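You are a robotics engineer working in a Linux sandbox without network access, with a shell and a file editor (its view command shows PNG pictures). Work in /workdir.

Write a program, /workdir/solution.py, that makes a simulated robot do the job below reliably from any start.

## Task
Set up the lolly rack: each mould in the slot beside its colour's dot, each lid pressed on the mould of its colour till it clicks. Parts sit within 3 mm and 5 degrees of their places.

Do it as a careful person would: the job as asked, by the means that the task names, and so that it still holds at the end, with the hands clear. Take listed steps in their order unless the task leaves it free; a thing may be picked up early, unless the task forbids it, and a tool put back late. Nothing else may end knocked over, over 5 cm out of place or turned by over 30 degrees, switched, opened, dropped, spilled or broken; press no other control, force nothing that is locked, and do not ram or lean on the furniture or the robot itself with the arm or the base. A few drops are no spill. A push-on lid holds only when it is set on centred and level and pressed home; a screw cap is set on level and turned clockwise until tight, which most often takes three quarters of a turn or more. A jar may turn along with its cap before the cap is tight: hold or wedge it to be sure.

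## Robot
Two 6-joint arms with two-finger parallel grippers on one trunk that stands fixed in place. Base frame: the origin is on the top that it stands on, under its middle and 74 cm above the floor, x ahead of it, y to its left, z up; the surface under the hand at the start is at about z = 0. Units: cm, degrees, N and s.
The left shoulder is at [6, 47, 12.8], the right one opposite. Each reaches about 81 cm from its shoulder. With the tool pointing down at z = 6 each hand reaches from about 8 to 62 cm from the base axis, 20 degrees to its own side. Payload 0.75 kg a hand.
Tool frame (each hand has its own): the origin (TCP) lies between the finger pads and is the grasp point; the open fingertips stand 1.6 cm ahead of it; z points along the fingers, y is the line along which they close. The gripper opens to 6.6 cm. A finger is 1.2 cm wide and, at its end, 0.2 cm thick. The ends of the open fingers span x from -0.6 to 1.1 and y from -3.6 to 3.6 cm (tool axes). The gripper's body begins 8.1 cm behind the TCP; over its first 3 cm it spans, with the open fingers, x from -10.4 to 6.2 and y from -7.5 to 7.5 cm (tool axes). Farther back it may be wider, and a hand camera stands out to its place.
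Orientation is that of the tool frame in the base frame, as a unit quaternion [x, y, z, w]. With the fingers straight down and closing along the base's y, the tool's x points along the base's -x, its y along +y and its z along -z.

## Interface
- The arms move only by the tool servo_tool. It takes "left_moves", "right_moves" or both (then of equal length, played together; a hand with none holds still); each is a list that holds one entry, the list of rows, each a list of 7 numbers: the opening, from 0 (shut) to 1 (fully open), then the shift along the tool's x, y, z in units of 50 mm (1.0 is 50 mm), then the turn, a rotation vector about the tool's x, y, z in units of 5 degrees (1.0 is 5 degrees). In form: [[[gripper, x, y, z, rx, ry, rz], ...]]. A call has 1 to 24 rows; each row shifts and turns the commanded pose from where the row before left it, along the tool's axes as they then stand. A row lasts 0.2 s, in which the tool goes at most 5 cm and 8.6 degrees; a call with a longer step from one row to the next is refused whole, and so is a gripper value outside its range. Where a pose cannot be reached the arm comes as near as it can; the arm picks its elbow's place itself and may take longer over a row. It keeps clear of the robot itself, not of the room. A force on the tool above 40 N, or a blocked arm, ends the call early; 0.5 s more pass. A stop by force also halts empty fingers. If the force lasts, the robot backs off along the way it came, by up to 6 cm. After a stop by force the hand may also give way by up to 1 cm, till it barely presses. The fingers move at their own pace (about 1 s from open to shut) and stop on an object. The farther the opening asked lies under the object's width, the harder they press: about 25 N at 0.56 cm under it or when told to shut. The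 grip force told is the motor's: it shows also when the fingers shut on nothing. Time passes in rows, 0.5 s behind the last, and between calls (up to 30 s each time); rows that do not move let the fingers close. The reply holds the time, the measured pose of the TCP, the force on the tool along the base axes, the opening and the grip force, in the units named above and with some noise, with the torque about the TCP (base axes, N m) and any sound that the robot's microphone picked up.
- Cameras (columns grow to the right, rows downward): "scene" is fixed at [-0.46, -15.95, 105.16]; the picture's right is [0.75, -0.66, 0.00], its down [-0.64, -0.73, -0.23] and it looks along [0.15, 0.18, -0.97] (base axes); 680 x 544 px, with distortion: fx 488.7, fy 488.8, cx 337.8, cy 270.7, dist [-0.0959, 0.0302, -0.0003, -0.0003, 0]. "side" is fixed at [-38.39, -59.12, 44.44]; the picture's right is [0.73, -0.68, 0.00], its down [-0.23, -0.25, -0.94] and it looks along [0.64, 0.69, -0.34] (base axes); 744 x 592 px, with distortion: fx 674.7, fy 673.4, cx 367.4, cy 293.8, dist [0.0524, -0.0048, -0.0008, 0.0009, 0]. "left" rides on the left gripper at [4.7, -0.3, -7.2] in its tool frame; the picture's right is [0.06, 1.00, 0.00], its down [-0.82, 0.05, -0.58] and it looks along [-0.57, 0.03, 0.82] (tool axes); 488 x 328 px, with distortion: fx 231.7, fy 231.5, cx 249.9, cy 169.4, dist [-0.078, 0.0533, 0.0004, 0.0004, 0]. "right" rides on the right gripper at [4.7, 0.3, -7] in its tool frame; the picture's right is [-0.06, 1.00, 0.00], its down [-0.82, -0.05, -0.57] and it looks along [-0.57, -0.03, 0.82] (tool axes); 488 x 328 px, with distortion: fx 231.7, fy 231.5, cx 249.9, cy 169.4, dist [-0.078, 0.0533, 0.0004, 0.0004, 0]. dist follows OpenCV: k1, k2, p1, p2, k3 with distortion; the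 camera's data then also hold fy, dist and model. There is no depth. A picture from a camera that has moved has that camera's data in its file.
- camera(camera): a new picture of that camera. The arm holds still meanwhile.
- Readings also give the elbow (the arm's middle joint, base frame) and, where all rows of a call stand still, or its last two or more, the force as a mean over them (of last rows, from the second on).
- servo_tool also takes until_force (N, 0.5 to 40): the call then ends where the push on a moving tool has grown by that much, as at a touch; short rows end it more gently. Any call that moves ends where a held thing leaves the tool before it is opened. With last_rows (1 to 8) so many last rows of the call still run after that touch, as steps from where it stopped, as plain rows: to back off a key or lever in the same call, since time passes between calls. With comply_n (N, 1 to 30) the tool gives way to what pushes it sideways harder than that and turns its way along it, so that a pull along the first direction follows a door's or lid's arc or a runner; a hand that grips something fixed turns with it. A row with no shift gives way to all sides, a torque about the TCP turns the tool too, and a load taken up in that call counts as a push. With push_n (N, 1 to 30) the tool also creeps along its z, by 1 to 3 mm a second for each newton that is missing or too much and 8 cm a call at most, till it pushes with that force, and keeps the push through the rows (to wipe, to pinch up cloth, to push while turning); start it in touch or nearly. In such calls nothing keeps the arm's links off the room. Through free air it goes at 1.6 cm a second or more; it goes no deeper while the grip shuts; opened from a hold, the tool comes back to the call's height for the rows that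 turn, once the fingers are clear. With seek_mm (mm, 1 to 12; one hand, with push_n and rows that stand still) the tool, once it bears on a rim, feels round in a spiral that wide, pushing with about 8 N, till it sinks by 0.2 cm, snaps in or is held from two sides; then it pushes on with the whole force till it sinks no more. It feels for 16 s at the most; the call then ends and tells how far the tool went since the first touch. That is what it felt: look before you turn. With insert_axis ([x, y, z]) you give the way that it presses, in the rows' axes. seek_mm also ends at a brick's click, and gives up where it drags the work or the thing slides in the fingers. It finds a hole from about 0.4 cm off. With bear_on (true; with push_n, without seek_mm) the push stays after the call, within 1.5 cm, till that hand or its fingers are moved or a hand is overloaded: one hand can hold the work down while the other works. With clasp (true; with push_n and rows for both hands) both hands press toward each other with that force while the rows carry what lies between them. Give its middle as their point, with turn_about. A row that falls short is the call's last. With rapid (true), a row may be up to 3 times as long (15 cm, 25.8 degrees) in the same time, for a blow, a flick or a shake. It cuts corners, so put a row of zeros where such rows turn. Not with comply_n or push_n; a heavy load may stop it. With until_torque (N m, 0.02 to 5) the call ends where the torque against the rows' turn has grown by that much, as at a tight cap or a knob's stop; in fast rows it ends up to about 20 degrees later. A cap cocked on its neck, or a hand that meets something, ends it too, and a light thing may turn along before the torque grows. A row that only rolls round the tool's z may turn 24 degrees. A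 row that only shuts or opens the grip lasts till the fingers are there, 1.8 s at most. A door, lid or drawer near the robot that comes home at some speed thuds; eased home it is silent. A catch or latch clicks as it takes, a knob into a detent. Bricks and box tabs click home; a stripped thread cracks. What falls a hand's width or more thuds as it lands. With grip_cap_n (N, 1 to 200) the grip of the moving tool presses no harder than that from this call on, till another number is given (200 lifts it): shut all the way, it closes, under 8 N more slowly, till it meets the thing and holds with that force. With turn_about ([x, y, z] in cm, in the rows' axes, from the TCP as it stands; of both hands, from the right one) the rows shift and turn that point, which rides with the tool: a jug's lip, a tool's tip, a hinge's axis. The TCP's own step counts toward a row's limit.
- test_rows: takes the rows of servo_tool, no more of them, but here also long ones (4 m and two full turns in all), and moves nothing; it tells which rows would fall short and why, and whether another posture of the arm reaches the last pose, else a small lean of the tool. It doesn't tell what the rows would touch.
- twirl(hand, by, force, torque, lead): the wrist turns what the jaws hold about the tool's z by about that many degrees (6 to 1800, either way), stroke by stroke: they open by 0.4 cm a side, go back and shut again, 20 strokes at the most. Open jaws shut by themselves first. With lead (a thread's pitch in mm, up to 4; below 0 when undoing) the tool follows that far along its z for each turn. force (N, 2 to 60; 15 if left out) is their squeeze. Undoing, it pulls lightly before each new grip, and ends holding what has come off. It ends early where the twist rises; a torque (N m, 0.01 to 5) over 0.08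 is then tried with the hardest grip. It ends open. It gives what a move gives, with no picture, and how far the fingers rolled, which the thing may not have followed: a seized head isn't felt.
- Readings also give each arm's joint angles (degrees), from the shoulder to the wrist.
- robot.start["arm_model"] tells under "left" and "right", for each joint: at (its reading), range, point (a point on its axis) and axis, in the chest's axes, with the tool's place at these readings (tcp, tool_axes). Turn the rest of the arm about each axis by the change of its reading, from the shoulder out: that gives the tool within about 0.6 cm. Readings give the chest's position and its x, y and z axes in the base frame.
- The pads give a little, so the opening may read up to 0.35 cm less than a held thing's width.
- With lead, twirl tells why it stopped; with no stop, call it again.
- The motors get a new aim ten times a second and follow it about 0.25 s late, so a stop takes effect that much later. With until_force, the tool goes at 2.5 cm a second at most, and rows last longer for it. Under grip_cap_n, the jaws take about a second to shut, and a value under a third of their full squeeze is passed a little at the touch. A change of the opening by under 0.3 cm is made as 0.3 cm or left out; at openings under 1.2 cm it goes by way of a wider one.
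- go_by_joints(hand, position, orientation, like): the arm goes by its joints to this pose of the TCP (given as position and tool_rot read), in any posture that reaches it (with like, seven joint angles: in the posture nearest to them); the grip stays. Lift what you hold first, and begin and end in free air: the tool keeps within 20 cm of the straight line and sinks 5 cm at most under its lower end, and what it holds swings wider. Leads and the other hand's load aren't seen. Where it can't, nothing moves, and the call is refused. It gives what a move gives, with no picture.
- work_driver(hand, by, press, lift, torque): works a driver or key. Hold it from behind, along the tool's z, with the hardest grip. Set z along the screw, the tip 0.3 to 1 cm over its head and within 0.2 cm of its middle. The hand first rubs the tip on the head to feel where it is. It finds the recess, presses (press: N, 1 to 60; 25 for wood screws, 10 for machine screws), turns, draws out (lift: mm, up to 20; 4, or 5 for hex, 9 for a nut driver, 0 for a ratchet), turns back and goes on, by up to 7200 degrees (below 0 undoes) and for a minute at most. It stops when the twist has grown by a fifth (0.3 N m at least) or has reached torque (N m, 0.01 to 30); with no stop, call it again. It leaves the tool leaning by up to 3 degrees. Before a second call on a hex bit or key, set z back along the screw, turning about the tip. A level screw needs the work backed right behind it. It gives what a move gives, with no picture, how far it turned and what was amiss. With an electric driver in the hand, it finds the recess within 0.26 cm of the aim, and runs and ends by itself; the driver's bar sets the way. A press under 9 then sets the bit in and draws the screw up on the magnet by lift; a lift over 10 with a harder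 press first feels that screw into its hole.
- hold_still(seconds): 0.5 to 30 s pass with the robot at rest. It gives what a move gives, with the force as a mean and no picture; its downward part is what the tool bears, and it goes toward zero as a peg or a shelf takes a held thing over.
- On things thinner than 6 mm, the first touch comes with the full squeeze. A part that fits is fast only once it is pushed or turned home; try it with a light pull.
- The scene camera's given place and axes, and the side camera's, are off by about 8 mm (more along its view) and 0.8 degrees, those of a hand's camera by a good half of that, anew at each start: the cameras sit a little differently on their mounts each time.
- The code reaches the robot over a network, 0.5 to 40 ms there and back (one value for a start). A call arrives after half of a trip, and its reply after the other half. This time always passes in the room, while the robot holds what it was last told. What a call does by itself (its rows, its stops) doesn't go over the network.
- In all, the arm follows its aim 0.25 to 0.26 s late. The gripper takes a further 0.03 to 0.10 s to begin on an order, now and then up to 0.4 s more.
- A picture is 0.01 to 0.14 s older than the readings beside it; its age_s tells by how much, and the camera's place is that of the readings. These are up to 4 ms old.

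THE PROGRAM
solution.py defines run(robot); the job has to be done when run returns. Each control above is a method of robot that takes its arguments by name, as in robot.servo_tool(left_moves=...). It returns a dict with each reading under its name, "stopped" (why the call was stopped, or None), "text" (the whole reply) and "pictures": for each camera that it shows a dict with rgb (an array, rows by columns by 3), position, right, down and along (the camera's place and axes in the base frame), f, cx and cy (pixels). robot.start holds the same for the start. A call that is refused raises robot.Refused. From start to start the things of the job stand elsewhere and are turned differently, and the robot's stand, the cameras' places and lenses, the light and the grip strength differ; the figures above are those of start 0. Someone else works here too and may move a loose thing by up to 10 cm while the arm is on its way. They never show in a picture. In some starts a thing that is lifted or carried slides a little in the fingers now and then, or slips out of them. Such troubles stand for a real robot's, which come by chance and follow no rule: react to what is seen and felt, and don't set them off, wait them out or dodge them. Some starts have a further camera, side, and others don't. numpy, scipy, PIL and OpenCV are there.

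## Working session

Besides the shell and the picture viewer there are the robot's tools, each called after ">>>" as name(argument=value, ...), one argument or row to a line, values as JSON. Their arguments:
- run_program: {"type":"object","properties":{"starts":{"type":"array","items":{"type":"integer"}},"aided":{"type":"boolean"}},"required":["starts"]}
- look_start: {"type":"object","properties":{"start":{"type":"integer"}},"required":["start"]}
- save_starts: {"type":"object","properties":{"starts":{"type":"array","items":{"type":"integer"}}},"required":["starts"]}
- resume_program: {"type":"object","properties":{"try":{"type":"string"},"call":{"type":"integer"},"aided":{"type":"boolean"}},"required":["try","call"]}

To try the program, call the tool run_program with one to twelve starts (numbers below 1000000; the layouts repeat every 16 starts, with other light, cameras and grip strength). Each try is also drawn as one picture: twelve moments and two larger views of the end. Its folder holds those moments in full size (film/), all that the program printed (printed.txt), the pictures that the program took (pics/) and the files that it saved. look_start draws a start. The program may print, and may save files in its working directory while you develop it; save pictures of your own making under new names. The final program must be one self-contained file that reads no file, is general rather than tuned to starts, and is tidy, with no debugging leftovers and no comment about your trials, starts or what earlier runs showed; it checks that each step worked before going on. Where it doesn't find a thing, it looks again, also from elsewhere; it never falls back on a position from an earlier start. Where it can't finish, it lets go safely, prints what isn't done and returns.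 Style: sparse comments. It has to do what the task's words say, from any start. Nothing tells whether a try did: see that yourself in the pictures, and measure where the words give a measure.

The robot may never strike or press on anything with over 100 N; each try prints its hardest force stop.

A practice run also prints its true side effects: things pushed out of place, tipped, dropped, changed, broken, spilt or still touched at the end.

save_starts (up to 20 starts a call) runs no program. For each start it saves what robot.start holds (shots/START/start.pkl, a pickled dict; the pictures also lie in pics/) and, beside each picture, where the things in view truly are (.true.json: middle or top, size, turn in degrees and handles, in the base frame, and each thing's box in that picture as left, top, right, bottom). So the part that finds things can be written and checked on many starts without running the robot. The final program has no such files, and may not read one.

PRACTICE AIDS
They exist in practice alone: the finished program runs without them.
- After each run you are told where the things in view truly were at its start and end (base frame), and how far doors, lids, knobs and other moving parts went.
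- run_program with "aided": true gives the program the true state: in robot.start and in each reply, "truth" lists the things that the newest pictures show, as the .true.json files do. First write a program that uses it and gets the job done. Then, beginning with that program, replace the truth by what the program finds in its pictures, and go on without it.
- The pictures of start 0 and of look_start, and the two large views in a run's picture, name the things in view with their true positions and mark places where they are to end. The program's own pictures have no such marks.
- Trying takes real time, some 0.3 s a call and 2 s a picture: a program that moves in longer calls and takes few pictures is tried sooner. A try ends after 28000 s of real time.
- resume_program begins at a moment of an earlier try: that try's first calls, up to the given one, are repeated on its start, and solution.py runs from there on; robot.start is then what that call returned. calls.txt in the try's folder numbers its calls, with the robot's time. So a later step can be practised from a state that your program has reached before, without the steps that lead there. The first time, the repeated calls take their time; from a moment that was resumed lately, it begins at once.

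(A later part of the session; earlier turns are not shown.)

```bash
cd /workdir; cat src/plan.py src/find.py
```

```text
from world import *

LEVERS = np.radians([55, 60, 45, 20, 28, 12])  # about how far the hand goes for a degree of each joint
HOVER = {MOULD: MOULD_HEIGHT - COLLAR + 1.4, LID: STICK_END + 1.2}
HANDOVER, SET_DOWN = 3.0, 3.2


class Planner:
    """Finds free paths, places to look from, and the grasps and changes of grasp that bring a part home."""

    def __init__(self, world):
        self.world = world
        self.random = np.random.default_rng(1)
        air = pose(Rotation.random(5000, 2).as_matrix(), self.random.uniform((16, -24, 17), (42, 24, 30), (5000, 3)))
        spots = np.array([flat(*v) for v in self.random.uniform((12, -36, 0), (46, 36, 360), (2500, 3))])
        flips = np.tile([np.eye(4), HALF_TURN], (len(spots) // 2, 1, 1))
        self.places = {(shape, in_air): air if in_air else spots @ RESTS[shape][0][0] @ flips
                       for shape in (MOULD, LID) for in_air in (0, 1)}
        self.tables = {}

    def route(self, arm, goal, margin, without=()):
        """Postures that lead to the goal and keep the margin, but near an end that has less; or None."""
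        world, kin = self.world, arm.kin
        free = world.gauge(arm, world.hand_boxes(arm), world.boxes(without, [world.arms[OTHER[arm.hand]]]), margin + 0.5)
        ends = np.array([arm.q, goal])
        tools, spare, room = kin.forward(ends), free(ends), min(3, kin.room(ends).min() - 0.5)

        def fine(qs):
            far, turned = gap(kin.forward(qs)[:, None], tools)
            needed = np.minimum(margin, (spare - 0.2 + 0.3 * np.maximum(far + turned / 6 - 4, 0)).min(1))
            return (free(qs) >= needed) & (kin.room(qs) > room)

        middle = line(*tools, 2)[0]
        near = [backed(T, d) for T in tools for d in (4, 9)] + [shifted(T, d * Z) for T in (*tools, middle) for d in (3, 6, 10, 16)]
        scattered = ends[0] + self.random.uniform(-0.1, 1.1, (150, 6)) * (ends[1] - ends[0]) \
            + self.random.normal(0, 1, (150, 6)) * (14, 14, 16, 20, 20, 20) - (0, 10, 0, 0, 0, 0)
        nodes = np.clip(np.vstack([kin.joints(np.array(near)), scattered]), kin.limits[:, 0] + 7, kin.limits[:, 1] - 7)
        nodes = np.vstack([ends, nodes[fine(nodes)][:70]])
        length = np.abs(nodes[:, None] - nodes) @ LEVERS
        heap, paths = [(0.0, 0.0, 0, ())], {}
        for _ in range(300):
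            while heap and heap[0][2] in paths:
                heapq.heappop(heap)
            if not heap:
                break
            _, cost, node, before = heapq.heappop(heap)
            if before and not fine(np.linspace(nodes[before[-1]], nodes[node], 2 + int(length[before[-1], node] / 2))).all():
                continue
            paths[node] = before + (node,)
            if node == 1:
                return [nodes[i] for i in paths[1][1:]]
            for after, step in enumerate(length[node] + 8):
                heapq.heappush(heap, (cost + step + 1.3 * length[after, 1], cost + step, after, paths[node]))
        return None

    def sights(self, arm, target, distance, axes, margin, angle=21.0):
        """Of tool poses with these axes, those from which the camera sees the target clearly, and their strains."""
        spot = self.world.calibration.mount(arm.hand)[:3, 3] + distance * turn(Y, -angle)[:, 2]
        poses = pose(axes, target - axes @ spot)
        strain = arm.kin.strain(poses)
        around = self.world.boxes(arms=[self.world.arms[OTHER[arm.hand]]])
        ok = np.isfinite(strain)
        if ok.any():
            ok[ok] = self.world.gauge(arm, gripper(WIDEST), around, margin + 0.5)(arm.kin.joints(poses[ok])) >= margin
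        return poses[ok], strain[ok]

    def vantage(self, arm, part, distance, like, margin):
        """A tool pose, turned little from the given one, for a look at a thing."""
        turns = unit(self.random.normal(size=(160, 3))) * np.radians(np.linspace(0, 75, 160))[:, None]
        poses, strain = self.sights(arm, part.middle, distance, Rotation.from_rotvec(turns).as_matrix() @ like[:3, :3], margin)
        if not len(poses):
            return None
        eyes = (poses @ self.world.calibration.mount(arm.hand))[:, :3, 3]
        around, points = self.world.boxes([part], [self.world.arms[OTHER[arm.hand]]]), apply(part.T, part.shape.points[::5])
        blocked = np.array([hidden(eye, points, around).mean() for eye in eyes])
        return poses[np.argmin(gap(poses, like)[1] / 8 + strain + 8 * blocked)]

    def effort(self, arm, poses):
        """The strain of going straight through tool poses that lie along the first axis."""
        jump = np.abs(np.diff(arm.kin.joints(poses), axis=0)).max((0, -1))
        return np.where(jump < 45, arm.kin.strain(poses).mean(0) + ramp(poses[0, ..., 2, 2], -0.6, 0.4) ** 2 * 2, np.inf)

    def squeeze(self, arm, hand, poses, around, least=0.12):
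        """A cost for tight places along tool poses, infinite for too tight ones."""
        spare = self.world.gauge(arm, hand, around, 1.5)(arm.kin.joints(poses)).min()
        return 2.5 * ramp(spare, 1.2, 0) ** 2 if spare > least else math.inf

    def lift_needed(self, part):
        sockets = [t for t in self.world.things() if t.shape in (RACK, HOLDER) or (t.shape is MOULD and t.home)]
        tops = [t.T[2, 3] for t in sockets if clearance(part.boxes, t.boxes) < (0.5 if part.T[2, 2] > 0.8 else -0.5)]
        return max([2.5] + [top + 1 - apply(part.T, part.shape.vertices)[:, 2].min() for top in tops])

    def pick_cost(self, arm, part, grasp, around, lift):
        """The cost of picking a part up, and by how much to lean the grasp about a lying stick for that."""
        options = [(math.inf, 0)]
        for roll in (0, -13, 13, -25, 25) if part.shape is LID and not grasp.head and abs(part.T[2, 2]) < 0.6 else (0,):
            way = part.T @ flat(0, 0, roll) @ grasp.way_in
            if way[0, 2, 2] > -0.4 or min(options)[0] < abs(roll) / 12:
                continue
            up = np.array([shifted(way[0], d * lift * Z) for d in (0.5, 1)])
            cost = self.effort(arm, np.vstack([way[::-1], up])) + 0.8 * (between(way[0, :3, 2], -Z) / 45) ** 2
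            if cost < math.inf:
                cost += self.squeeze(arm, gripper(grasp.opening), way, around)
            if cost < math.inf:
                options.append((cost + abs(roll) / 12 + 0.3 * self.squeeze(arm, gripper(grasp.width), up, around), roll))
        return min(options)

    def fit_cost(self, arm, part, grasp):
        """The cost of bringing a part home from this grasp, and whether to give it a half turn for that."""
        tool = inv(arm.grip) if part.arm is arm and arm.grasp is grasp else grasp.T
        tilt = between(tool[:3, 2], -Z)
        if not grasp.head or tilt > 52:
            return math.inf, False
        options = []
        for flipped in (False, True):
            T = self.world.seat(part.colour) @ (HALF_TURN if flipped else np.eye(4)) @ tool
            way = np.array([shifted(T, d * Z) for d in (0.6 if part.shape is MOULD else 0.1, HOVER[part.shape] - 1, HOVER[part.shape])])
            cost = self.effort(arm, way) + (tilt / 22) ** 2 + grasp.across * (0.3 if part.shape is LID else 1.3)
            if cost < math.inf:
                cost += self.squeeze(arm, gripper(grasp.opening), way, self.world.boxes([part, self.world.twin(part)]))
            options.append((cost, flipped))
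        return min(options)

    def spare_places(self, arm):
        """Tool poses in which the held part can be left on a free patch of the table, the gentlest first."""
        world, hand = self.world, self.world.hand_boxes(arm)
        T = np.array([pointing((x, y, 0), *angles) for x, y, *angles in
                      self.random.uniform((12, -48, -180, -55, -55), (46, 48, 180, 55, 55), (3000, 5))])
        T[:, 2, 3] = 0.15 - bottom(placed(T, hand))
        part = T @ arm.grip
        fall = np.min([between(part[:, 2, :3], sign * rest[2, :3]) for rest, _, _ in RESTS[arm.part.shape] for sign in (1, -1)], 0) / 8 \
            if arm.part.shape is MOULD else part[:, 2, 3]
        cost = self.effort(arm, np.array([T, shifted(T, 8 * Z)])) + fall
        T = T[np.argsort(cost)[:min(200, np.isfinite(cost).sum())]]
        return T[world.gauge(arm, hand, world.boxes(arms=[world.arms[OTHER[arm.hand]]])[1:], 6)(arm.kin.joints(T)) > 5]

    def holds(self, shape):
        return [(arm, grasp) for arm in self.world.arms.values() for grasp in GRASPS[shape]]

    def reach(self, arm, shape, grasp, in_air):
        """The effort of taking or leaving a part with this grasp at each of the places for a change of grasp."""
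        T = self.places[shape, in_air] @ grasp.T
        cost = T[:, 2, 3] / 30 if in_air else np.where(T[:, 2, 2] < -0.6, 2 + 2 * T[:, 2, 2], np.inf)
        if not in_air and clearance(placed(T[:2], gripper(grasp.opening)), TABLE).max() < 0.15:
            cost += np.inf
        ok = np.isfinite(cost) & (norm(T[:, :3, 3] - arm.kin.hand * T[:, :3, 2] - arm.kin.shoulder) < arm.kin.upper + arm.kin.fore)
        cost[~ok] = np.inf
        cost[ok] += self.effort(arm, np.array([T[ok], backed(T[ok], 9) if in_air else shifted(T[ok], 9 * Z)]))
        return cost

    def changes(self, shape):
        """For changes of grasp by way of the table and from hand to hand: each hold's efforts at the places,
        and the least cost between any two holds where nothing is in the way."""
        if shape not in self.tables:
            holds, grasps = self.holds(shape), GRASPS[shape]
            efforts = [np.array([self.reach(arm, shape, g, in_air) for arm, g in holds], np.float32) for in_air in (False, True)]
            least = np.array([[(E[:, row < np.inf] + row[row < np.inf]).min(1, initial=np.inf) for row in E] for E in efforts])
            apart = np.zeros((len(grasps), len(grasps)), bool)
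            for i, g in enumerate(grasps):
                others = [j for j, h in enumerate(grasps) if h.head != g.head]
                apart[i, others] = clearance(np.array([grasps[j].sweep for j in others]), g.sweep[0], 1.2).min(1) > 1.0
            least[1][np.kron(1 - np.eye(2), apart & apart.T) == 0] = np.inf
            self.tables[shape] = efforts, least
        return self.tables[shape]

    def change(self, part, first, second, in_air):
        """The cost and the part's pose for a change from one hold to another, with all that stands about."""
        world, shape = self.world, part.shape
        (giver, held), (taker, grasp) = (self.holds(shape)[i] for i in (first, second))
        costs = self.changes(shape)[0][in_air][[first, second]].sum(0)
        order = np.argsort(costs)[:80]
        order = order[np.isfinite(costs[order])]
        places, around = self.places[shape, in_air][order], world.boxes([part])
        ok = clearance(placed(places, shape.boxes), around[1:], 6) >= 5
        for arm, g in ((giver, held), (taker, grasp)):
            if ok.any():
                T = places[ok] @ g.T
                q = arm.kin.joints(np.array([T, backed(T, 9 if in_air else 4)]))
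                ok[ok] = (world.gauge(arm, gripper(g.opening), around[0 if in_air else 1:])(q).min(0) >= 3) \
                    & (clearance(placed(T, gripper(g.opening)), TABLE) > 0.15)
        for i in np.flatnonzero(ok)[:5]:
            giving = world.arm_boxes(giver, giver.kin.joints(places[i] @ held.T), gripper(held.opening))
            taking = taker.kin.joints(np.array([backed(places[i] @ grasp.T, d) for d in (0, 9)]))
            if not in_air or world.gauge(taker, gripper(grasp.opening), giving)(taking).min() > 0.9:
                return costs[order[i]], places[i]
        return math.inf, None

    def plan(self, part, taker=None):
        """The cheapest steps that bring the part home, each as (kind, arm, grasp, detail); or None."""
        holds = self.holds(part.shape)
        fits = [self.fit_cost(arm, part, g) for arm, g in holds]
        if part.arm:
            picks = [(0 if hold == (part.arm, part.arm.grasp) else math.inf, 0) for hold in holds]
        else:
            around, lift = self.world.boxes([part]), self.lift_needed(part)
            picks = [self.pick_cost(arm, part, g, around, lift) if taker in (None, arm) else (math.inf, 0) for arm, g in holds]
        first, last = (np.array([cost for cost, _ in options]) for options in (picks, fits))
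        fees = np.array([SET_DOWN + 4 * (part.shape is LID), HANDOVER])
        costs, places = self.changes(part.shape)[1] + fees[:, None, None], {}
        for _ in range(400):
            edges, to_go = costs.min(0), last
            for _ in range(4):
                to_go = np.minimum(last, (edges + to_go).min(1))
            i = int(np.argmin(first + to_go))
            if first[i] + to_go[i] == math.inf:
                break
            steps = [] if part.arm else [("pick", *holds[i], picks[i][1])]
            while last[i] > to_go[i]:
                j = int(np.argmin(edges[i] + to_go))
                key = int(np.argmin(costs[:, i, j])), i, j
                if key not in places:
                    cost, places[key] = self.change(part, i, j, key[0])
                    costs[key] = cost + fees[key[0]]
                    break
                steps.append((("set down", "hand over")[key[0]], *holds[j], places[key]))
                i = j
            else:
                return steps + [("fit", *holds[i], fits[i][1])]
        return None
from plan import *


def probes(loop, spacing, depth):
    """Pairs of points along a flat closed line, so deep inside and outside of it."""
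    normal = unit(np.cross(loop[1] - loop[0], loop[2] - loop[1]))
    pairs = []
    for a, b in zip(loop, np.roll(loop, -1, 0)):
        count, inward = max(1, round(norm(b - a) / spacing)), depth * np.cross(normal, unit(b - a))
        pairs += [(p + inward, p - inward) for p in a + np.outer(np.arange(0.5, count) / count, b - a)]
    return np.array(pairs)


def sweep(view, image, pairs, cap, centre, half, step, yaws):
    """The place and heading at which the image best falls from the first to the second point of all pairs."""
    pad = math.ceil(norm(pairs[..., :2]).max() / step) + 1
    xs, ys = (c + step * np.arange(-round(h / step) - pad, round(h / step) + pad + 1) for c, h in zip(centre, half))
    heights, maps = np.round(pairs[..., 2], 1), {}
    for z in np.unique(heights):
        pts = np.stack(np.meshgrid(xs, ys, z, indexing="ij"), -1)[:, :, 0]
        uv = view.project(pts)
        maps[z] = np.where(view.within(uv) & (view.local(pts)[..., 2] > 1), sample(image, uv), np.nan)
    rows, columns, best = len(xs) - 2 * pad, len(ys) - 2 * pad, (-math.inf, None)
    for yaw in yaws:
        score = np.zeros((rows, columns), np.float32)
        for cells, zs in zip(np.rint(pairs @ turn(Z, yaw).T / step).astype(int) + pad, heights):
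            high, low = (maps[z][i:i + rows, j:j + columns] for (i, j, _), z in zip(cells, zs))
            score += cv2.patchNaNs(np.clip(high - low, -cap / 2, cap), 0)
        i, j = np.unravel_index(np.argmax(score), score.shape)
        if score[i, j] > best[0]:
            best = score[i, j], flat(xs[i + pad], ys[j + pad], yaw)
< truncated lines 251-257 >
...       + [probes(loop, 2, 0.55)[:, ::-1] for loop in SPOTS]),
          HOLDER: np.vstack([probes(ring(11.8, 4, z), 2.2, 0.8) for z in (0, HOLDER_TOP)]),
          LEAFLET: probes(PAGE, 4, 0.9)}
WORK_AREA = (30, 0), (28, 62)
SEEN = 0.55


class Finder:
    """Finds the things in pictures and keeps the world up to date."""

    def __init__(self, world):
        self.world = world

    def look(self, name):
        link, calibration = self.world.link, self.world.calibration
        view = View(name, link.call("camera", camera=name)["pictures"][name])
        view.T = calibration.camera(view)
        if name in HANDS:
            link.tools[name] = view.given @ inv(calibration.mounts[name])
        return view

    def screen(self, view, *things):
        """Tells the view what may hide these things."""
        view.blockers = np.delete(self.world.boxes(things, self.world.arms.values()), np.s_[1:1 + len(TRUNK)], 0)

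    def search_fixture(self, view, thing):
        """Searches the table for the rack, the holder or the leaflet."""
        if thing.shape is LEAFLET:
            T, score = sweep(view, view.white, PROBES[LEAFLET], 0.5, (52, 0), (20, 40), 1.0, range(-36, 37, 3))
        elif thing.shape is RACK:
            T, score = sweep(view, view.white, PROBES[RACK], 0.35, (27, 0), (22, 36), 0.5, range(0, 180, 4))
        else:
            T, score = sweep(view, view.tint("wood"), PROBES[HOLDER], 1.0, *WORK_AREA, 0.8, range(0, 180, 6))
        T = shifted(T, -thing.shape.vertices[:, 2].min() * Z)
        self.screen(view, thing, *(p for p in self.world.parts if p.home))
        fit = Fit([view], thing.shape, thing.colour, T, spread((1, 1, 0.05), (0.1, 0.1, 4)), reaches(view, T, 1.0))
        return fit.T if score > 0.17 and fit.share > 0.3 else None

    def see_fixture(self, view, thing, within):
        """Corrects the place of the holder or the leaflet; tells whether it is about where it was."""
        self.screen(view, thing)
        fit = Fit([view], thing.shape, thing.colour, thing.T, spread((within, within, 0.1), (0.3, 0.3, 2 * within)),
                  reaches(view, pose(p=thing.middle), 2 * within))
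        if fit.share > 0.45 and fit.matched > 15:
            thing.T = fit.T
        return thing.T is fit.T

    def see_rack(self, view):
        """Fits the rack where it is expected and calibrates by it; tells whether that worked."""
        world, calibration = self.world, self.world.calibration
        T, _, doubt = calibration.expect(view)
        world.rack.T, doubt = T, doubt + spread(0.2, 0.4)
        self.screen(view, world.rack)
        within = math.sqrt(doubt.diagonal()[:3].max())
        world.rack.T = slid(view, RACK, None, T, 3 * within + 0.5)
        self.screen(view, world.rack)
        fit = Fit([view], RACK, None, world.rack.T, doubt, reaches(view, T, 0.4 + 0.3 * within), T)
        if fit.share < 0.55 or fit.matched < (12 if within < 0.7 else 30) or not calibration.see_rack(view, fit):
            world.rack.T = calibration.rack()
            return False
        seen, view.T = inv(view.T) @ fit.T, calibration.camera(view)
        world.rack.T = view.T @ seen
        return True

    def find_rack(self, view):
        """Looks for the rack where it was, and failing that everywhere."""
        world = self.world
        if world.rack.T is not None and self.see_rack(view):
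            return True
        T = self.search_fixture(view, world.rack)
        if T is None:
            return False
        if world.rack.T is not None and gap(T, world.rack.T)[1] > 90:
            T = T @ HALF_TURN
        world.dots = self.read_dots(view, T) or world.dots
        world.calibration.set_rack(T, 3.0)
        return self.see_rack(view)

    def read_dots(self, view, T):
        """Which colour lies in which quadrant of the rack at T, if the picture leaves no doubt."""
        pts = [apply(T, ring(0.3, 0.3, 0) + (sx * DOT[0], sy * DOT[1], 0)) for sx, sy in QUADRANTS]
        seen = np.array([[sample(view.tint(c), view.project(p), 0).mean() for p in pts] for c in COLOURS])
        scores = sorted((seen[range(4), order].sum(), order) for order in itertools.permutations(range(4)))
        if scores[-1][0] - scores[-2][0] > 0.6:
            return {c: QUADRANTS[k] for c, k in zip(COLOURS, scores[-1][1])}
        return None

    def blobs(self, view, part):
        """Labels the patches of the part's colour, less its dot, a twin of known place and its sheen on the fingers."""
        world, twin = self.world, self.world.twin(part)
        mask = view.tint(part.colour) > 0.5
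        if world.dots and world.rack.T is not None:
            sx, sy = world.dots[part.colour]
            mask &= ~view.mask([apply(world.rack.T, ring(1.2, 1.2, 0, 1.2) + (sx * DOT[0], sy * DOT[1], 0))])
        if twin.T is not None:
            mask &= ~view.mask(twin.shape.at(twin.T), 2)
        if view.name in HANDS:
            arm = world.arms[view.name]
            mask &= ~view.mask([corners(B) for B in placed(arm.T, gripper(arm.width)[:2 * len(FINGER)])], 2)
        joined = cv2.dilate(cv2.morphologyEx(mask.astype(np.uint8), cv2.MORPH_OPEN, np.ones((2, 2))), np.ones((5, 5)))
        return cv2.connectedComponents(joined)[1] * mask

    def quality(self, view, part, fit, labels):
        """From 0 to 1, how well the fitted part explains the picture."""
        pts = apply(fit.T, part.shape.points)
        shown = view.shows(pts)
        telling = shown & ((part.shape.points[:, 2] > -COLLAR) | (not view.glare))
        if telling.mean() < 0.12 or fit.matched < 6:
            return 0.0
        covered = sample(view.tint(part.colour, True), view.project(pts[telling])).mean()
        own = view.mask(part.shape.at(fit.T), 2)
        patches = np.isin(labels, np.setdiff1d(labels[view.mask(part.shape.at(fit.T))], 0))
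        explained = ((patches & own).sum() + 10) / (patches.sum() + 10)
        return float(covered * explained ** 2 * fit.share ** 0.5 * (0.7 + 0.3 * shown.mean()))

    def plausible(self, shape, T, support):
        """Whether a part could rest there."""
        for fixture in (self.world.rack, self.world.holder, self.world.leaflet):
            if fixture.T is None:
                if fixture.shape is support:
                    return False
            elif fixture.shape is support:
                if (np.abs(apply(inv(fixture.T), T[:3, 3]))[:2] > fixture.shape.boxes[0, 3, :2] + (support is HOLDER) * 2.5 - 1).any():
                    return False
            elif clearance(placed(T, shape.boxes), fixture.boxes) < -1.5:
                return False
        return (np.abs(T[:2, 3] - WORK_AREA[0]) < np.add(WORK_AREA[1], 10)).all()

    def guesses(self, view, shape, patch):
        """Resting poses whose silhouettes best overlap a patch, the best first."""
        centre = np.argwhere(patch).mean(0)[::-1]
        zoom = min(1.0, 4.5 / view.scale(view.on_plane(centre, 4)))
        side, slack = 90, 12
        target = cv2.warpAffine(cv2.blur(patch.astype(np.float32), (round(1 / zoom),) * 2),
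                                np.c_[zoom * np.eye(2), side / 2 + slack - zoom * centre], (side + 2 * slack,) * 2)
        found = []
        for rest, support, likelihood in RESTS[shape]:
            height, options = apply(rest, shape.middle)[2], []
            for yaw in range(0, 180 if abs(rest[2, 2]) > 0.9 else 360, 15):
                T = flat(0, 0, yaw) @ rest
                T = shifted(T, view.on_plane(centre, height) - apply(T, shape.middle))
                model = fill(np.zeros((side, side), np.float32), [(view.project(p) - centre) * zoom + side / 2 for p in shape.at(T)])
                _, overlap, _, at = cv2.minMaxLoc(cv2.matchTemplate(target, model, cv2.TM_CCORR))
                T = shifted(T, view.on_plane(centre + np.subtract(at, slack) / zoom, height) - view.on_plane(centre, height))
                options.append((likelihood * overlap / (model.sum() + target.sum() - overlap + 1e-6), yaw, T, support, likelihood))
            options.sort(key=lambda option: -option[0])
            unlike = [o for o in options if abs((o[1] - options[0][1] + 180) % 360 - 180) > 40]
            found += [o for o in (options[0], unlike[0]) if self.plausible(shape, o[2], o[3])]
        return [o[2:] for o in sorted(found, key=lambda option: -option[0]) if o[0] > 0.2]

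    def candidates(self, view, part, near=None):
        """For each patch of its colour, the best fit of the part and its quality."""
        self.screen(view, part)
        labels, leaflet, found = self.blobs(view, part), self.world.leaflet, []
        page = view.mask([] if leaflet.T is None else [apply(leaflet.T, PAGE)])
        for label in np.argsort(-np.bincount(labels.ravel()))[:40]:
            patch = labels == label
            if not label or not patch.any():
                continue
            place = view.on_plane(np.argwhere(patch).mean(0)[::-1], 4)
            if not 1.5 < patch.sum() / view.scale(place) ** 2 < 130 or page[patch].mean() > (0.85 if near is None else 0.98) \
                    or (near is not None and norm(place - near) > 18):
                continue
            options = []
            for T, support, likelihood in self.guesses(view, part.shape, patch)[:4]:
                fit = Fit([view], part.shape, part.colour, T, spread((1, 1, 0.25), (3, 3, 12)), reaches(view, T, 0.8))
                if self.plausible(part.shape, fit.T, support):
                    options.append((likelihood * self.quality(view, part, fit, labels), label, fit.T))
            found += sorted(options, key=lambda option: -option[0])[:1]
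        return sorted(found, key=lambda option: -option[0])

    def follow(self, view, part, prior, within, starts=None):
        """The quality and the pose of the best fit of a part that has moved by so many cm at most."""
        self.screen(view, part)
        labels, options = self.blobs(view, part), []
        for T in starts or [part.T]:
            T = slid(view, part.shape, part.colour, T, within) if within else T
            fit = Fit([view], part.shape, part.colour, T, prior, reaches(view, T, 0.25 if part.arm else 0.5), part.T)
            options.append((self.quality(view, part, fit, labels), fit.T))
        return max(options, key=lambda option: option[0])

    def locate(self, view, part):
        """Finds a loose part in a close picture, also if it has been moved; gives the quality."""
        options = [(quality, T) for quality, _, T in self.candidates(view, part, None if part.T is None else part.middle)]
        if part.T is not None:
            options.append(self.follow(view, part, spread((1, 1, 0.25), (3, 3, 8)), 2.5))
        quality, T = max(options, key=lambda option: option[0], default=(0, None))
        if quality > 0.3:
            kept, part.T = part.T, T
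            freer = self.follow(view, part, spread((1, 1, 0.6), 12), 0)
            quality, T = freer if freer[0] > quality + 0.06 else (quality, T)
            part.T = T if quality > SEEN else kept
        return quality

    def refresh_around(self, view, part):
        """Corrects the places of the part's neighbours."""
        world = self.world
        for thing in world.things():
            if thing is part or thing.arm or thing.home or clearance(thing.boxes, part.boxes, 12) >= 12:
                continue
            if thing in (world.holder, world.leaflet):
                self.see_fixture(view, thing, 0.5)
            elif thing is world.rack:
                self.see_rack(view)
            else:
                quality, T = self.follow(view, thing, spread((0.7, 0.7, 0.2), (2, 2, 5)), 1.5)
                thing.T = T if quality > SEEN else thing.T

    def see_held(self, view, arm):
        """Measures how the part sits in the fingers, where it can only slide and pivot between the pads."""
        part, tool, pad = arm.part, arm.T, PAD * X + 0.5 * Z
        view.glare = any(clearance(part.boxes, t.boxes, 12) < 12 for t in self.world.things() if t.shape in (RACK, LEAFLET))
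        closing = arm.grip[:3, 0 if arm.grasp.across else 1]
        square = pose(rot(np.cross(closing, Y) * np.sign(closing[1])), pad) @ shifted(arm.grip, -pad)
        square[1, 3], play, last = 0, 4 if part.shape is LID and not arm.grasp.head else 1.2, arm.grip
        axes = tool[:3, :3], tool[:3, :3] @ (square[:3, 3] - pad)
        arm.grip = square
        quality, T = self.follow(view, part, spread((0.3, 0.15, 0.3), (play, 4, play), *axes), 0, [tool @ last])
        if quality < 0.76:
            starts = [tool @ pose(turn(Y, angle), pad + slide * Z) @ shifted(square, -pad)
                      for angle in (0, -6, 6, -13, 13, -25, 25, -42, 42, -65, 65, -90, 90) for slide in (0, 0.7)]
            loose = self.follow(view, part, spread((1.0, 0.15, 1.0), (play, 40, play), *axes), 1.0, starts)
            quality, T = loose if loose[0] > quality + 0.03 else (quality, T)
        arm.hold(part, inv(tool) @ T if quality > 0.4 else last)
        return quality

    def covers(self, view, part):
        """How much of what should be seen of a part has its colour; 1 if too little of it can be seen to tell."""
        self.screen(view, part)
        pts = apply(part.T, part.shape.points)
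        pts = pts[view.shows(pts) & (pts[:, 2] > RACK_TOP)]
        return sample(view.tint(part.colour, True), view.project(pts)).mean() if len(pts) > 5 else 1.0

    def survey(self):
        """Brings all places up to date from the scene camera."""
        world, view = self.world, self.look("scene")
        if self.find_rack(view):
            for part in world.parts:
                part.home = part.home and self.covers(view, part) > 0.25
        for thing in (world.leaflet, world.holder):
            if thing.T is None or not self.see_fixture(view, thing, 0.5):
                T = self.search_fixture(view, thing)
                thing.T = thing.T if T is None else T
        for colour in COLOURS:
            self.survey_colour(view, [p for p in (world.moulds[colour], world.lids[colour]) if not p.arm and not p.home])
        return view

    def survey_colour(self, view, parts):
        """Shares the patches of one colour out between its loose parts."""
        before = {part: part.T for part in parts}
        for part in parts:
            part.T = None
        while parts:
            options = [(quality, T, part) for part in parts for quality, _, T in self.candidates(view, part)]
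            for part in parts:
                if before[part] is not None:
                    part.T = before[part]
                    quality, T = self.follow(view, part, spread((0.7, 0.7, 0.1), (1, 1, 3)), 1.5)
                    options.append((quality + 0.15 * (quality > 0.2), T, part))
                    part.T = None
            quality, T, part = max(options, key=lambda option: option[0], default=(0, None, None))
            if quality < 0.25:
                break
            part.T = T
            parts.remove(part)
```

```bash
cd /workdir; cat src/job.py; cat dev/harness.py
```

```text
from find import *

MOST_SETBACKS = 10
AIMS = ((0, 0, 0), (0, 0, 0), (0, 0.15, 0), (0, -0.15, 0), (0.18, 0, 0), (-0.18, 0, 0))  # after so many misses


class Job:
    def __init__(self, robot):
        self.world = World(robot)
        self.planner, self.finder = Planner(self.world), Finder(self.world)
        self.arms = list(self.world.arms.values())

    def go(self, arm, T, margin=3.0):
        goal = arm.kin.joints(T)
        if np.abs(goal - arm.q).max() < 2:
            return
        for share in (1, 1, 0.6, 0.3):
            if path := self.planner.route(arm, goal, share * margin):
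                return arm.follow(path)
        raise Trouble("the %s arm has no free way" % arm.hand)

    def park(self, *arms):
        for arm in arms:
            x, y, _ = arm.kin.shoulder
            self.go(arm, pointing((x + 19, y + math.copysign(5, y), 32), 0), 5)

    def other(self, arm):
        return self.world.arms[OTHER[arm.hand]]

    def calibrate(self, arm):
        """Looks at the rack from unlike postures."""
        world, random = self.world, self.planner.random
        self.park(self.other(arm))
        axes = np.array([pointing(0 * X, *angles)[:3, :3] for angles in random.uniform((-150, -25, -35), (150, 40, 35), (500, 3))])
        visited, seen = [], 0
        for _ in range(10):
            poses, strain = self.planner.sights(arm, world.rack.T[:3, 3], random.uniform(23, 30), axes, 6 if seen else 9, 14)
            if not len(poses):
                continue
            postures = arm.kin.joints(poses)
            novelty = np.min([norm((postures - q) * (1, 1, 1, 1, 1, 0.5)) for q in visited], 0) if visited else 0
            best = np.argmax(novelty / 40 - strain - between(poses[:, :3, 2], -Z) / (60 if seen else 15))
            visited.append(postures[best])
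            self.go(arm, poses[best], 6)
            view = self.finder.look(arm.hand)
            if self.finder.see_rack(view) or (len(visited) - seen > 1 and self.finder.find_rack(view)):
                seen += 1
                world.dots = world.dots or self.finder.read_dots(view, world.rack.T)
            if seen == 6:
                break
        if seen < 3:
            raise Trouble("the %s hand's camera does not find the rack" % arm.hand)
        arm.calibrated = True

    def scan(self, found, start):
        """Looks over the table with the hands' cameras, outward from a place, till found says yes to a view."""
        spots = sorted(itertools.product((10, 28, 46), (-48, -29, -10, 10, 29, 48), (3,)), key=lambda spot: norm(spot - start))
        axes = np.array([pointing(0 * X, yaw, tilt)[:3, :3] for yaw in range(-150, 151, 30) for tilt in (0, 15, 30, 45)])
        for spot in map(np.array, spots):
            arm = self.world.arms["left" if spot[1] > 0 else "right"]
            self.park(self.other(arm))
            poses, strain = self.planner.sights(arm, spot, 33, axes, 6, 14)
            if len(poses) and not arm.part:
                self.go(arm, poses[np.argmin(strain + between(poses[:, :3, 2], -Z) / 15)], 5)
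                if found(self.finder.look(arm.hand)):
                    return True
        return False

    def inspect(self, arm, part, like):
        """Finds a loose part and its neighbours with the hand's camera."""
        arm.set_jaws(WIDEST)
        quality = 0
        for distance, yaw in ((21, 0), (27, 50), (21, -50)):
            T = self.planner.vantage(arm, part, distance, pose(turn(Z, yaw)) @ like, 3.5)
            if T is None:
                continue
            self.go(arm, T)
            view, before = self.finder.look(arm.hand), part.middle
            quality = self.finder.locate(view, part)
            self.finder.refresh_around(view, part)
            if quality > 0.75 and norm(part.middle - before) < 4:
                break
        if quality < SEEN:
            part.unseen += 1
            raise Trouble("it is not where it was")

    def take(self, arm, part, relative, grasp):
        """Closes in on a part under the camera's eye and shuts the fingers on it."""
        giver, T, within = part.arm, part.T, 2.0
        opening = min(WIDEST, grasp.opening + 1.2 * bool(giver))
        arm.set_jaws(opening)
        self.go(arm, backed(T @ relative, 7), 2.0)
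        for distance, tolerance in ((7, 0.7), (2.6, 0.3 if giver else 0.18), (0, 0.3)):
            for attempt in range(4):
                if distance < 7 or attempt:
                    arm.straight(backed(T @ relative, distance))
                    arm.settle(backed(T @ relative, distance), 0.13, along=arm.T[:3, 2])
                view = self.finder.look(arm.hand)
                prior = spread(0.4, (2, 4, 2), giver.T[:3, :3]) if giver else spread(within / 2, (2, 2, 4))
                quality, T = self.finder.follow(view, part, prior, within, [T])
                if quality < 0.45:
                    raise Trouble("it was lost from sight")
                part.T, within = T, 0.7
                far, turned = gap(arm.T, backed(T @ relative, distance))
                if far < tolerance * (1 + attempt / 2) and turned < 2.5 + attempt + 2 * bool(giver):
                    break
            else:
                raise Trouble("the hand does not line up with it")
            if distance == 7 and not giver:
                self.finder.refresh_around(view, part)
                way = np.array([backed(T @ relative, d) for d in (0, 1.5, 3.5)])
                if clearance(placed(way, gripper(opening)), self.world.boxes([part])[1:]).min() < -0.2:
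                    raise Trouble("something is in the fingers' way")
        grip = inv(arm.T) @ T @ relative @ inv(grasp.T)
        if not -0.5 < arm.set_jaws(0) - grasp.width < 0.3:
            arm.set_jaws(opening)
            raise Trouble("the fingers did not close on it as they should")
        arm.hold(part, grip)

    def check_grip(self, arm, view=None):
        if self.finder.see_held(view or self.finder.look(arm.hand), arm) < 0.4:
            raise Trouble("it cannot be made out in the fingers")

    def pick(self, part, arm, grasp, roll):
        self.park(self.other(arm))
        self.inspect(arm, part, part.T @ flat(0, 0, roll) @ grasp.T)
        steps = self.planner.plan(part, arm)
        if not steps:
            raise Trouble("the %s hand cannot get at it" % arm.hand)
        _, _, grasp, roll = steps[0]
        lift = self.planner.lift_needed(part)
        self.take(arm, part, flat(0, 0, roll) @ grasp.T, grasp)
        self.raise_hand(arm, lift)
        self.check_grip(arm)

    def raise_hand(self, arm, least, wanted=11.0):
        """Lifts the hand by the least height, and on till all that it carries is at the wanted one, if it can."""
        lowest = bottom(placed(arm.T, self.world.hand_boxes(arm)))
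        ends = shifted(arm.T, np.outer(np.linspace(max(least, wanted - lowest), least, 4), Z))
        arm.straight(next(iter(ends[arm.kin.strain(ends) < 4]), ends[-1]), 1.3)

    def release(self, arm):
        arm.set_jaws(arm.grasp.opening)
        self.world.things()
        arm.let_go()

    def hand_over(self, part, taker, grasp, place):
        giver = part.arm
        self.park(taker)
        self.go(giver, place @ inv(giver.grip))
        self.check_grip(giver)
        self.take(taker, part, grasp.T, grasp)
        self.release(giver)
        giver.straight(backed(giver.T, 7), 1.5)
        self.check_grip(taker)
        self.park(giver)

    def leave(self, arm, T):
        """Brings the held part down to the table with the tool at T, lets go and draws back."""
        arm.straight(shifted(T, 0.8 * Z))
        arm.settle(shifted(T, 0.8 * Z), 0.15)
        arm.straight(shifted(T, -0.15 * Z), 0.3)
        self.release(arm)
        arm.straight(backed(arm.T, 3.5))
        self.raise_hand(arm, 2)

    def set_down(self, part, taker, grasp, place):
        arm = part.arm
        self.park(self.other(arm))
        self.go(arm, shifted(place, 6 * Z) @ inv(arm.grip))
        self.check_grip(arm)
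        self.leave(arm, place @ inv(arm.grip))

    def put_aside(self, arm):
        for T in self.planner.spare_places(arm)[:4]:
            try:
                self.go(arm, shifted(T, 8 * Z))
                return self.leave(arm, T)
            except Trouble as trouble:
                print("While putting a part aside: %s." % trouble)
                self.recover()
                if not arm.part:
                    return

    def line_up(self, arm, part, seat, height, slack):
        """Holds the part that high over its seat, as seen by the hand's camera."""
        end = ring(2, 1, -MOULD_HEIGHT if part.shape is MOULD else -PLUG)
        for attempt in range(6):
            view = self.finder.look(arm.hand)
            if not self.finder.see_rack(view) and height > 3:
                raise Trouble("the rack is not where it was")
            self.check_grip(arm, view)
            wanted, now = shifted(seat(), height * Z), arm.T @ arm.grip
            miss = apply(now, end) - apply(wanted, end)
            allowed = slack * (1 + 0.3 * attempt)
            if norm(miss[:, :2]).max() < allowed and abs(miss[:, 2].mean()) < 0.15 + 2 * allowed and gap(now, wanted)[1] < 1.5 + 8 * allowed:
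                return
            T = wanted @ inv(arm.grip)
            if gap(now, wanted)[1] > 8 or norm(miss[:, :2]).max() > 1.5:
                arm.straight(shifted(T, max(0, HOVER[part.shape] + 1 - height) * Z))
            if gap(arm.T, T)[0] > 0.6:
                arm.straight(T)
            arm.settle(T, slack / 2, apply(arm.grip, end.mean(0)))
        raise Trouble("it does not line up with its seat")

    def lower(self, arm, seat, heights):
        """Goes down in steps; tells whether the hand kept up with all of them."""
        for height in heights:
            T = shifted(seat, height * Z) @ inv(arm.grip)
            arm.straight(T, 0.5)
            if arm.T[2, 3] - T[2, 3] > 0.5:
                return False
        return True

    def hang_mould(self, arm, part, seat):
        entry = MOULD_HEIGHT - COLLAR
        self.line_up(arm, part, seat, entry + 0.55, 0.1)
        last = max(0.15, self.world.rack.T[2, 3] + 0.15 - bottom(placed(seat() @ inv(arm.grip), gripper(arm.width))))
        if self.lower(arm, seat(), (entry - 0.4, entry - 1.1, 4.5, 2 + last / 2, last)):
            return True
        self.raise_to(arm, seat(), entry + 0.8)
        return False

    def press_lid(self, arm, part, seat):
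        """Sets the lid on and pushes it down ever harder till it clicks."""
        self.line_up(arm, part, seat, STICK_END + 1, 0.35)
        if not self.lower(arm, seat(), (5.4, 4.5, PLUG + 0.7)):
            raise Trouble("its stick does not go in")
        self.line_up(arm, part, seat, PLUG + 0.6, 0.14)
        arm.heard, clicked = "", False
        self.lower(arm, seat(), (0.3,))
        for newtons in range(5, 50, 4):
            height = (arm.T @ arm.grip)[2, 3] - seat()[2, 3]
            if clicked or (newtons > 14 and height > 0.5) or (newtons > 20 and norm(arm.force) > 34):
                break
            arm.lean(shifted(seat(), min(height, 0.4) * Z) @ inv(arm.grip), arm.grip[:3, 3], newtons)
            clicked = "snap" in arm.heard or "click" in arm.heard
        arm.lean(arm.T, arm.grip[:3, 3], 0)
        if not clicked:
            self.raise_to(arm, seat(), STICK_END + 1)
        return clicked

    def raise_to(self, arm, seat, height):
        arm.straight(shifted(arm.T, (seat[2, 3] + height - (arm.T @ arm.grip)[2, 3]) * Z))

    def fit(self, part, arm, grasp, flipped):
        world = self.world

        def seat():
            return world.seat(part.colour) @ pose(p=AIMS[part.misses % len(AIMS)]) @ (HALF_TURN if flipped else np.eye(4))

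        self.park(self.other(arm))
        tallest = max([0] + [p.shape.vertices[:, 2].max() + COLLAR * (p.shape is part.shape is MOULD) for p in world.parts if p.home])
        over = [shifted(seat(), (HOVER[part.shape] + 0.5 + share * tallest) * Z) @ inv(arm.grip) for share in (1, 0.5, 0)]
        self.go(arm, next((T for T in over if arm.kin.strain(T) < 2.5), over[-1]), 2.0)
        while not (self.hang_mould if part.shape is MOULD else self.press_lid)(arm, part, seat):
            part.misses += 1
            world.calibration.let_rack_drift(0.2)
            if part.misses % 3 == 0:
                raise Trouble("it does not go home")
        self.release(arm)
        part.home = True
        world.calibration.let_rack_drift(0.15)
        self.raise_hand(arm, 5.5)
        self.check_home(self.finder.look(arm.hand), part)

    def check_home(self, view, part):
        if self.finder.see_rack(view):
            self.world.things()
            quality, T = self.finder.follow(view, part, spread(0.4, 3), 0)
            if quality < 0.4 or part.shape.apart(T, part.T) > 1.0:
                part.home = False
                raise Trouble("it does not sit in its place")

    def recover(self):
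        """After a setback: sees what the hands still hold and draws them back."""
        for arm in self.arms:
            if arm.part and (arm.part.arm is not arm or arm.width < arm.grasp.width - 0.6 or arm.width < 0.03):
                self.release(arm)
        self.world.calibration.let_rack_drift(0.3)
        for arm in sorted(self.arms, key=lambda arm: arm.part is not None):
            try:
                around = self.world.boxes([arm.part], [self.other(arm)])
                if clearance(placed(arm.T, self.world.hand_boxes(arm)), around) < 3:
                    if arm.part:
                        self.raise_hand(arm, self.planner.lift_needed(arm.part))
                    else:
                        arm.straight(backed(arm.T, 5))
            except Trouble as trouble:
                print("While drawing back:", trouble)
            arm.sync()

    def prepare(self):
        world = self.world
        self.park(*sorted(self.arms, key=lambda arm: arm.part is not None))
        self.finder.survey()
        if world.rack.T is None and not self.scan(self.finder.find_rack, 28 * X):
            raise Trouble("the rack is nowhere to be seen")
        if not all(arm.calibrated for arm in self.arms):
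            for arm in self.arms:
                if not arm.calibrated:
                    self.calibrate(arm)
            self.park(*self.arms)
            self.finder.survey()
        if not world.dots:
            raise Trouble("the rack's dots cannot be told apart")

    def bring_home(self, part):
        """Tells whether there was a way to try."""
        self.prepare()
        if not part.arm and (part.T is None or part.unseen > 1):
            last = self.world.holder if part.T is None and part.shape is LID else part
            start, part.T, part.unseen = 28 * X if last.T is None else last.middle, None, 0
            if not self.scan(lambda view: self.finder.locate(view, part) > SEEN, start):
                part.setbacks += 2
                raise Trouble("it is nowhere to be seen")
        actions = {"pick": self.pick, "hand over": self.hand_over, "set down": self.set_down, "fit": self.fit}
        taker = None
        for _ in range(10):
            steps = self.planner.plan(part, taker)
            if not steps:
                return False
            kind, taker, grasp, detail = steps[0]
            actions[kind](part, taker, grasp, detail)
            if part.home:
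                return True
        raise Trouble("the changes of grasp lead nowhere")

    def attempt(self, part):
        """Tries to bring a part home; a part that makes no headway in the hand is put aside."""
        try:
            if self.bring_home(part):
                print("The %s is in place." % part)
                return True
            print("There is no way to bring the %s home for now." % part)
            stuck = True
        except Trouble as trouble:
            print("Setback with the %s: %s." % (part, trouble))
            self.recover()
            stuck = part.setbacks % 3 == 2
        part.setbacks += 1
        if part.arm and (stuck or part.setbacks >= MOST_SETBACKS):
            self.put_aside(part.arm)
        return not stuck

    def run(self):
        world, waiting = self.world, []
        for arm in self.arms:
            arm.sync()
        for _ in range(100):
            todo = [p for p in world.parts if not p.home and (p.arm or p.setbacks < MOST_SETBACKS)
                    and (p.shape is MOULD or world.twin(p).home)]
            if todo:
                part = min(todo, key=lambda p: (not p.arm, p.shape is LID, waiting.count(p)))
                waiting = waiting if self.attempt(part) else waiting + [part]
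                continue
            done = [p for p in world.parts if p.home]
            try:
                self.prepare()
            except Trouble as trouble:
                print("While checking the result: %s." % trouble)
                self.recover()
            if all(p.home for p in done):
                break
        left = [str(p) for p in world.parts if not p.home]
        print("Not in place: %s." % ", ".join(left) if left else "The rack is set up.")


def run(robot):
    Job(robot).run()
"""Development wrapper: logs the steps and saves overlays."""
import sys,time,pickle,os,functools,traceback
sys.path[:0]=['/workdir/src','/workdir/dev']
import job,find,vision
from job import *
from dv import draw,true_pose,named
np.set_printoptions(suppress=True,linewidth=200,precision=2)
S={'calls':0,'job':None,'view':None,'marks':[],'n':0}
TR={}
def tru(p):
    c,t=TR.get(str(p),(-1,None))[:2]
    return 'true %s yaw %s tilt %s'%(t['centre'],t['yaw'],t['tilt']) if c==S['calls'] else ''
def P(*a): print('[%d %.0fs]'%(S['calls'],S['job'].world.link.reply.get('clock',0)),*a,flush=True)
def deg(d): return np.r_[d[:3],np.degrees(d[3:])]
def flush():
    v=S['view']
    if v is not None and S['marks']:
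        k=2 if v.name!='scene' else 1
        im=cv2.resize(np.clip(v.rgb*1.15,0,255).astype(np.uint8),None,fx=k,fy=k,interpolation=cv2.INTER_CUBIC)
        for uv,shown in S['marks']:
            for p,s in zip(uv,shown):
                if abs(p).max()<2000: cv2.circle(im,tuple(((p+.5)*k-.5).round().astype(int)),k-1,(255,0,255) if s else (0,255,255),-1)
        os.makedirs('ov',exist_ok=True); cv2.imwrite('ov/%03d_%s.jpg'%(v.call,v.name),im[...,::-1],[1,88])
    S['marks']=[]
def mark(v,shape,T):
    if v is not S['view']: return
    pts,uv,n=rack_lines(v,T) if shape is RACK else along_loop(v,apply(T,PAGE),5) if shape is LEAFLET else outline(v,shape.at(T),3)
    S['marks'].append((uv,v.shows(pts)))
def wrap(cls,name,after=None,before=None):
    f=getattr(cls,name)
    @functools.wraps(f)
    def g(self,*a,**k):
        c=before(self,*a,**k) if before else None
        r=f(self,*a,**k)
        if after: after(self,r,c,*a,**k)
        return r
    setattr(cls,name,g)
def gname(g): return '%s%s%d'%('H' if g.head else 'T','x' if g.across else 'y',g.pitch)
def after_call(s,r,c,name,**k):
    for t in r.get('truth') or []:
        o=TR.get(t['name']); th=named(S['job'].world).get(t['name'])
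        if o and th and not th.arm and norm(np.subtract(o[1]['centre'],t['centre']))>0.45 and o[2]==th.home and not o[3]: P('   !!MOVED',t['name'],o[1]['centre'],'at',o[0],'->',t['centre'],t['yaw'],t['tilt'])
        TR[t['name']]=(S['calls'],t,th and th.home,th and bool(th.arm))
    if r.get('stopped'): P('   STOPPED',r['stopped'])
    for l in r['text'].splitlines():
        if l.startswith('heard'): P('   ',l)
def before_call(s,name,**k): S['calls']+=1
wrap(Link,'call',after_call,before_call)
def state():
    W=S['job'].world
    return dict(x=W.calibration.x.copy(),P=W.calibration.P.copy(),dots=W.dots,reply={k:v for k,v in W.link.reply.items() if k!='truth'},
        things=[(None if t.T is None else t.T.copy(),t.home,t.arm and t.arm.hand) for t in (W.rack,W.holder,W.leaflet,*W.parts)],
        grips={h:a.grip for h,a in W.arms.items()})
def after_look(s,v,c,name):
    flush(); S['view']=v; v.call=S['calls']
    if name!='scene':
        W=s.world; d=deg(offset(W.arms[name].T@W.calibration.mount(name),v.T))
        pass
    os.makedirs('st',exist_ok=True); pickle.dump(state(),open('st/%03d.pkl'%v.call,'wb'))
wrap(Finder,'look',after_look)
LF={}
_init=Fit.__init__
def finit(self,*a,**k): _init(self,*a,**k); LF['f']=self
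Fit.__init__=finit
def after_rack(s,r,c,v):
    f=LF['f']; mark(v,RACK,s.world.rack.T if r else f.T)
    P('   rack',v.name,r,'share %.2f n %d'%(f.share,f.matched),'moved',deg(offset(c,f.T)))
wrap(Finder,'see_rack',after_rack,lambda s,v:s.world.calibration.expect(v)[0])
def after_fix(s,r,c,v,t,w): mark(v,t.shape,t.T); (v.name!='scene' or not r) and P('  ',t.shape.name,r,'share %.2f'%LF['f'].share,deg(offset(c,t.T)))
wrap(Finder,'see_fixture',after_fix,lambda s,v,t,w:t.T.copy())
def after_follow(s,r,c,v,p,*a,**k):
    if sys._getframe(2).f_code.co_name in('take','check_home','refresh_around'):
        mark(v,p.shape,r[1]); P('   see',p,'q %.2f'%r[0],deg(offset(c,r[1])),tru(p) if sys._getframe(2).f_code.co_name=='check_home' else '')
wrap(Finder,'follow',after_follow,lambda s,v,p,*a,**k:p.T.copy())
def after_loc(s,r,c,v,p):
    if p.T is not None: mark(v,p.shape,p.T)
    P('   locate',p,'q %.2f'%r,p.T is not None and (p.middle,round(between(p.T[:3,2],Z))),c is not None and p.T is not None and round(p.shape.apart(c,p.T),2),tru(p))
wrap(Finder,'locate',after_loc,lambda s,v,p:p.T)
def after_held(s,r,c,v,a):
    mark(v,a.part.shape,a.T@a.grip); P('   held',a.part,'q %.2f'%r,'w %.2f'%a.width,'change',deg(offset(c,a.grip)),'vs',gname(a.grasp),deg(offset(inv(a.grasp.T),a.grip)),tru(a.part))
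wrap(Finder,'see_held',after_held,lambda s,v,a:a.grip.copy())
def after_survey(s,v,c):
    W=s.world; v.blockers=TABLE
    for t in W.things():
        if t is not W.rack: mark(v,t.shape,t.T)
    P('survey',' '.join('%s%s:%s'%(p.colour[0],p.shape.name[0],'?' if p.T is None else '%.0f,%.0f/%d'%(*p.middle[:2],between(p.T[:3,2],Z))) for p in W.parts if not p.home),[t.shape.name for t in (W.rack,W.holder,W.leaflet) if t.T is None] or '')
wrap(Finder,'survey',after_survey)
def after_plan(s,r,c,p,t=None): P('plan',p,r and ' > '.join('%s %s %s%s'%(k,a.hand[0].upper(),gname(g),' roll%d'%d if k=='pick' and d else '') if k!='fit' else 'fit' for k,a,g,d in r))
wrap(Planner,'plan',after_plan)
wrap(Arm,'set_jaws',lambda s,r,c,o: o==0 and P('   shut %.2f'%r))
def after_lean(s,r,c,T,pt,n): P('   lean',n,'F',s.force,'off',deg(offset(T,s.T)),'h %.2f'%((s.T@s.grip)[2,3]-S['job'].world.seat(s.part.colour)[2,3]))
wrap(Arm,'lean',after_lean)
def after_straight(s,r,c,T,*a,**k):
    if sys._getframe(2).f_code.co_name in('lower','leave'): P('   down z %.1f'%T[2,3],'F',s.force,'off',deg(offset(T,s.T)))
wrap(Arm,'straight',after_straight)
def after_settle(s,r,c,T,within,point=np.zeros(3),**k):
    if S['calls']>c[0]: P('   settle',S['calls']-c[0],'calls',c[1],'->',deg(offset(T@pose(p=point),s.T@pose(p=point))))
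wrap(Arm,'settle',after_settle,lambda s,T,within,point=np.zeros(3),**k:(S['calls'],offset(T@pose(p=point),s.T@pose(p=point))[:3]))
def run(robot):
    pickle.dump({k:v for k,v in robot.start.items()},open('start.pkl','wb'))
    t=time.time(); S['job']=J=Job(robot)
    try: J.run()
    finally:
        flush(); P('END real %.0fs cpu %.0fs'%(time.time()-t,time.process_time()),'setbacks',sum(p.setbacks for p in J.world.parts))
```

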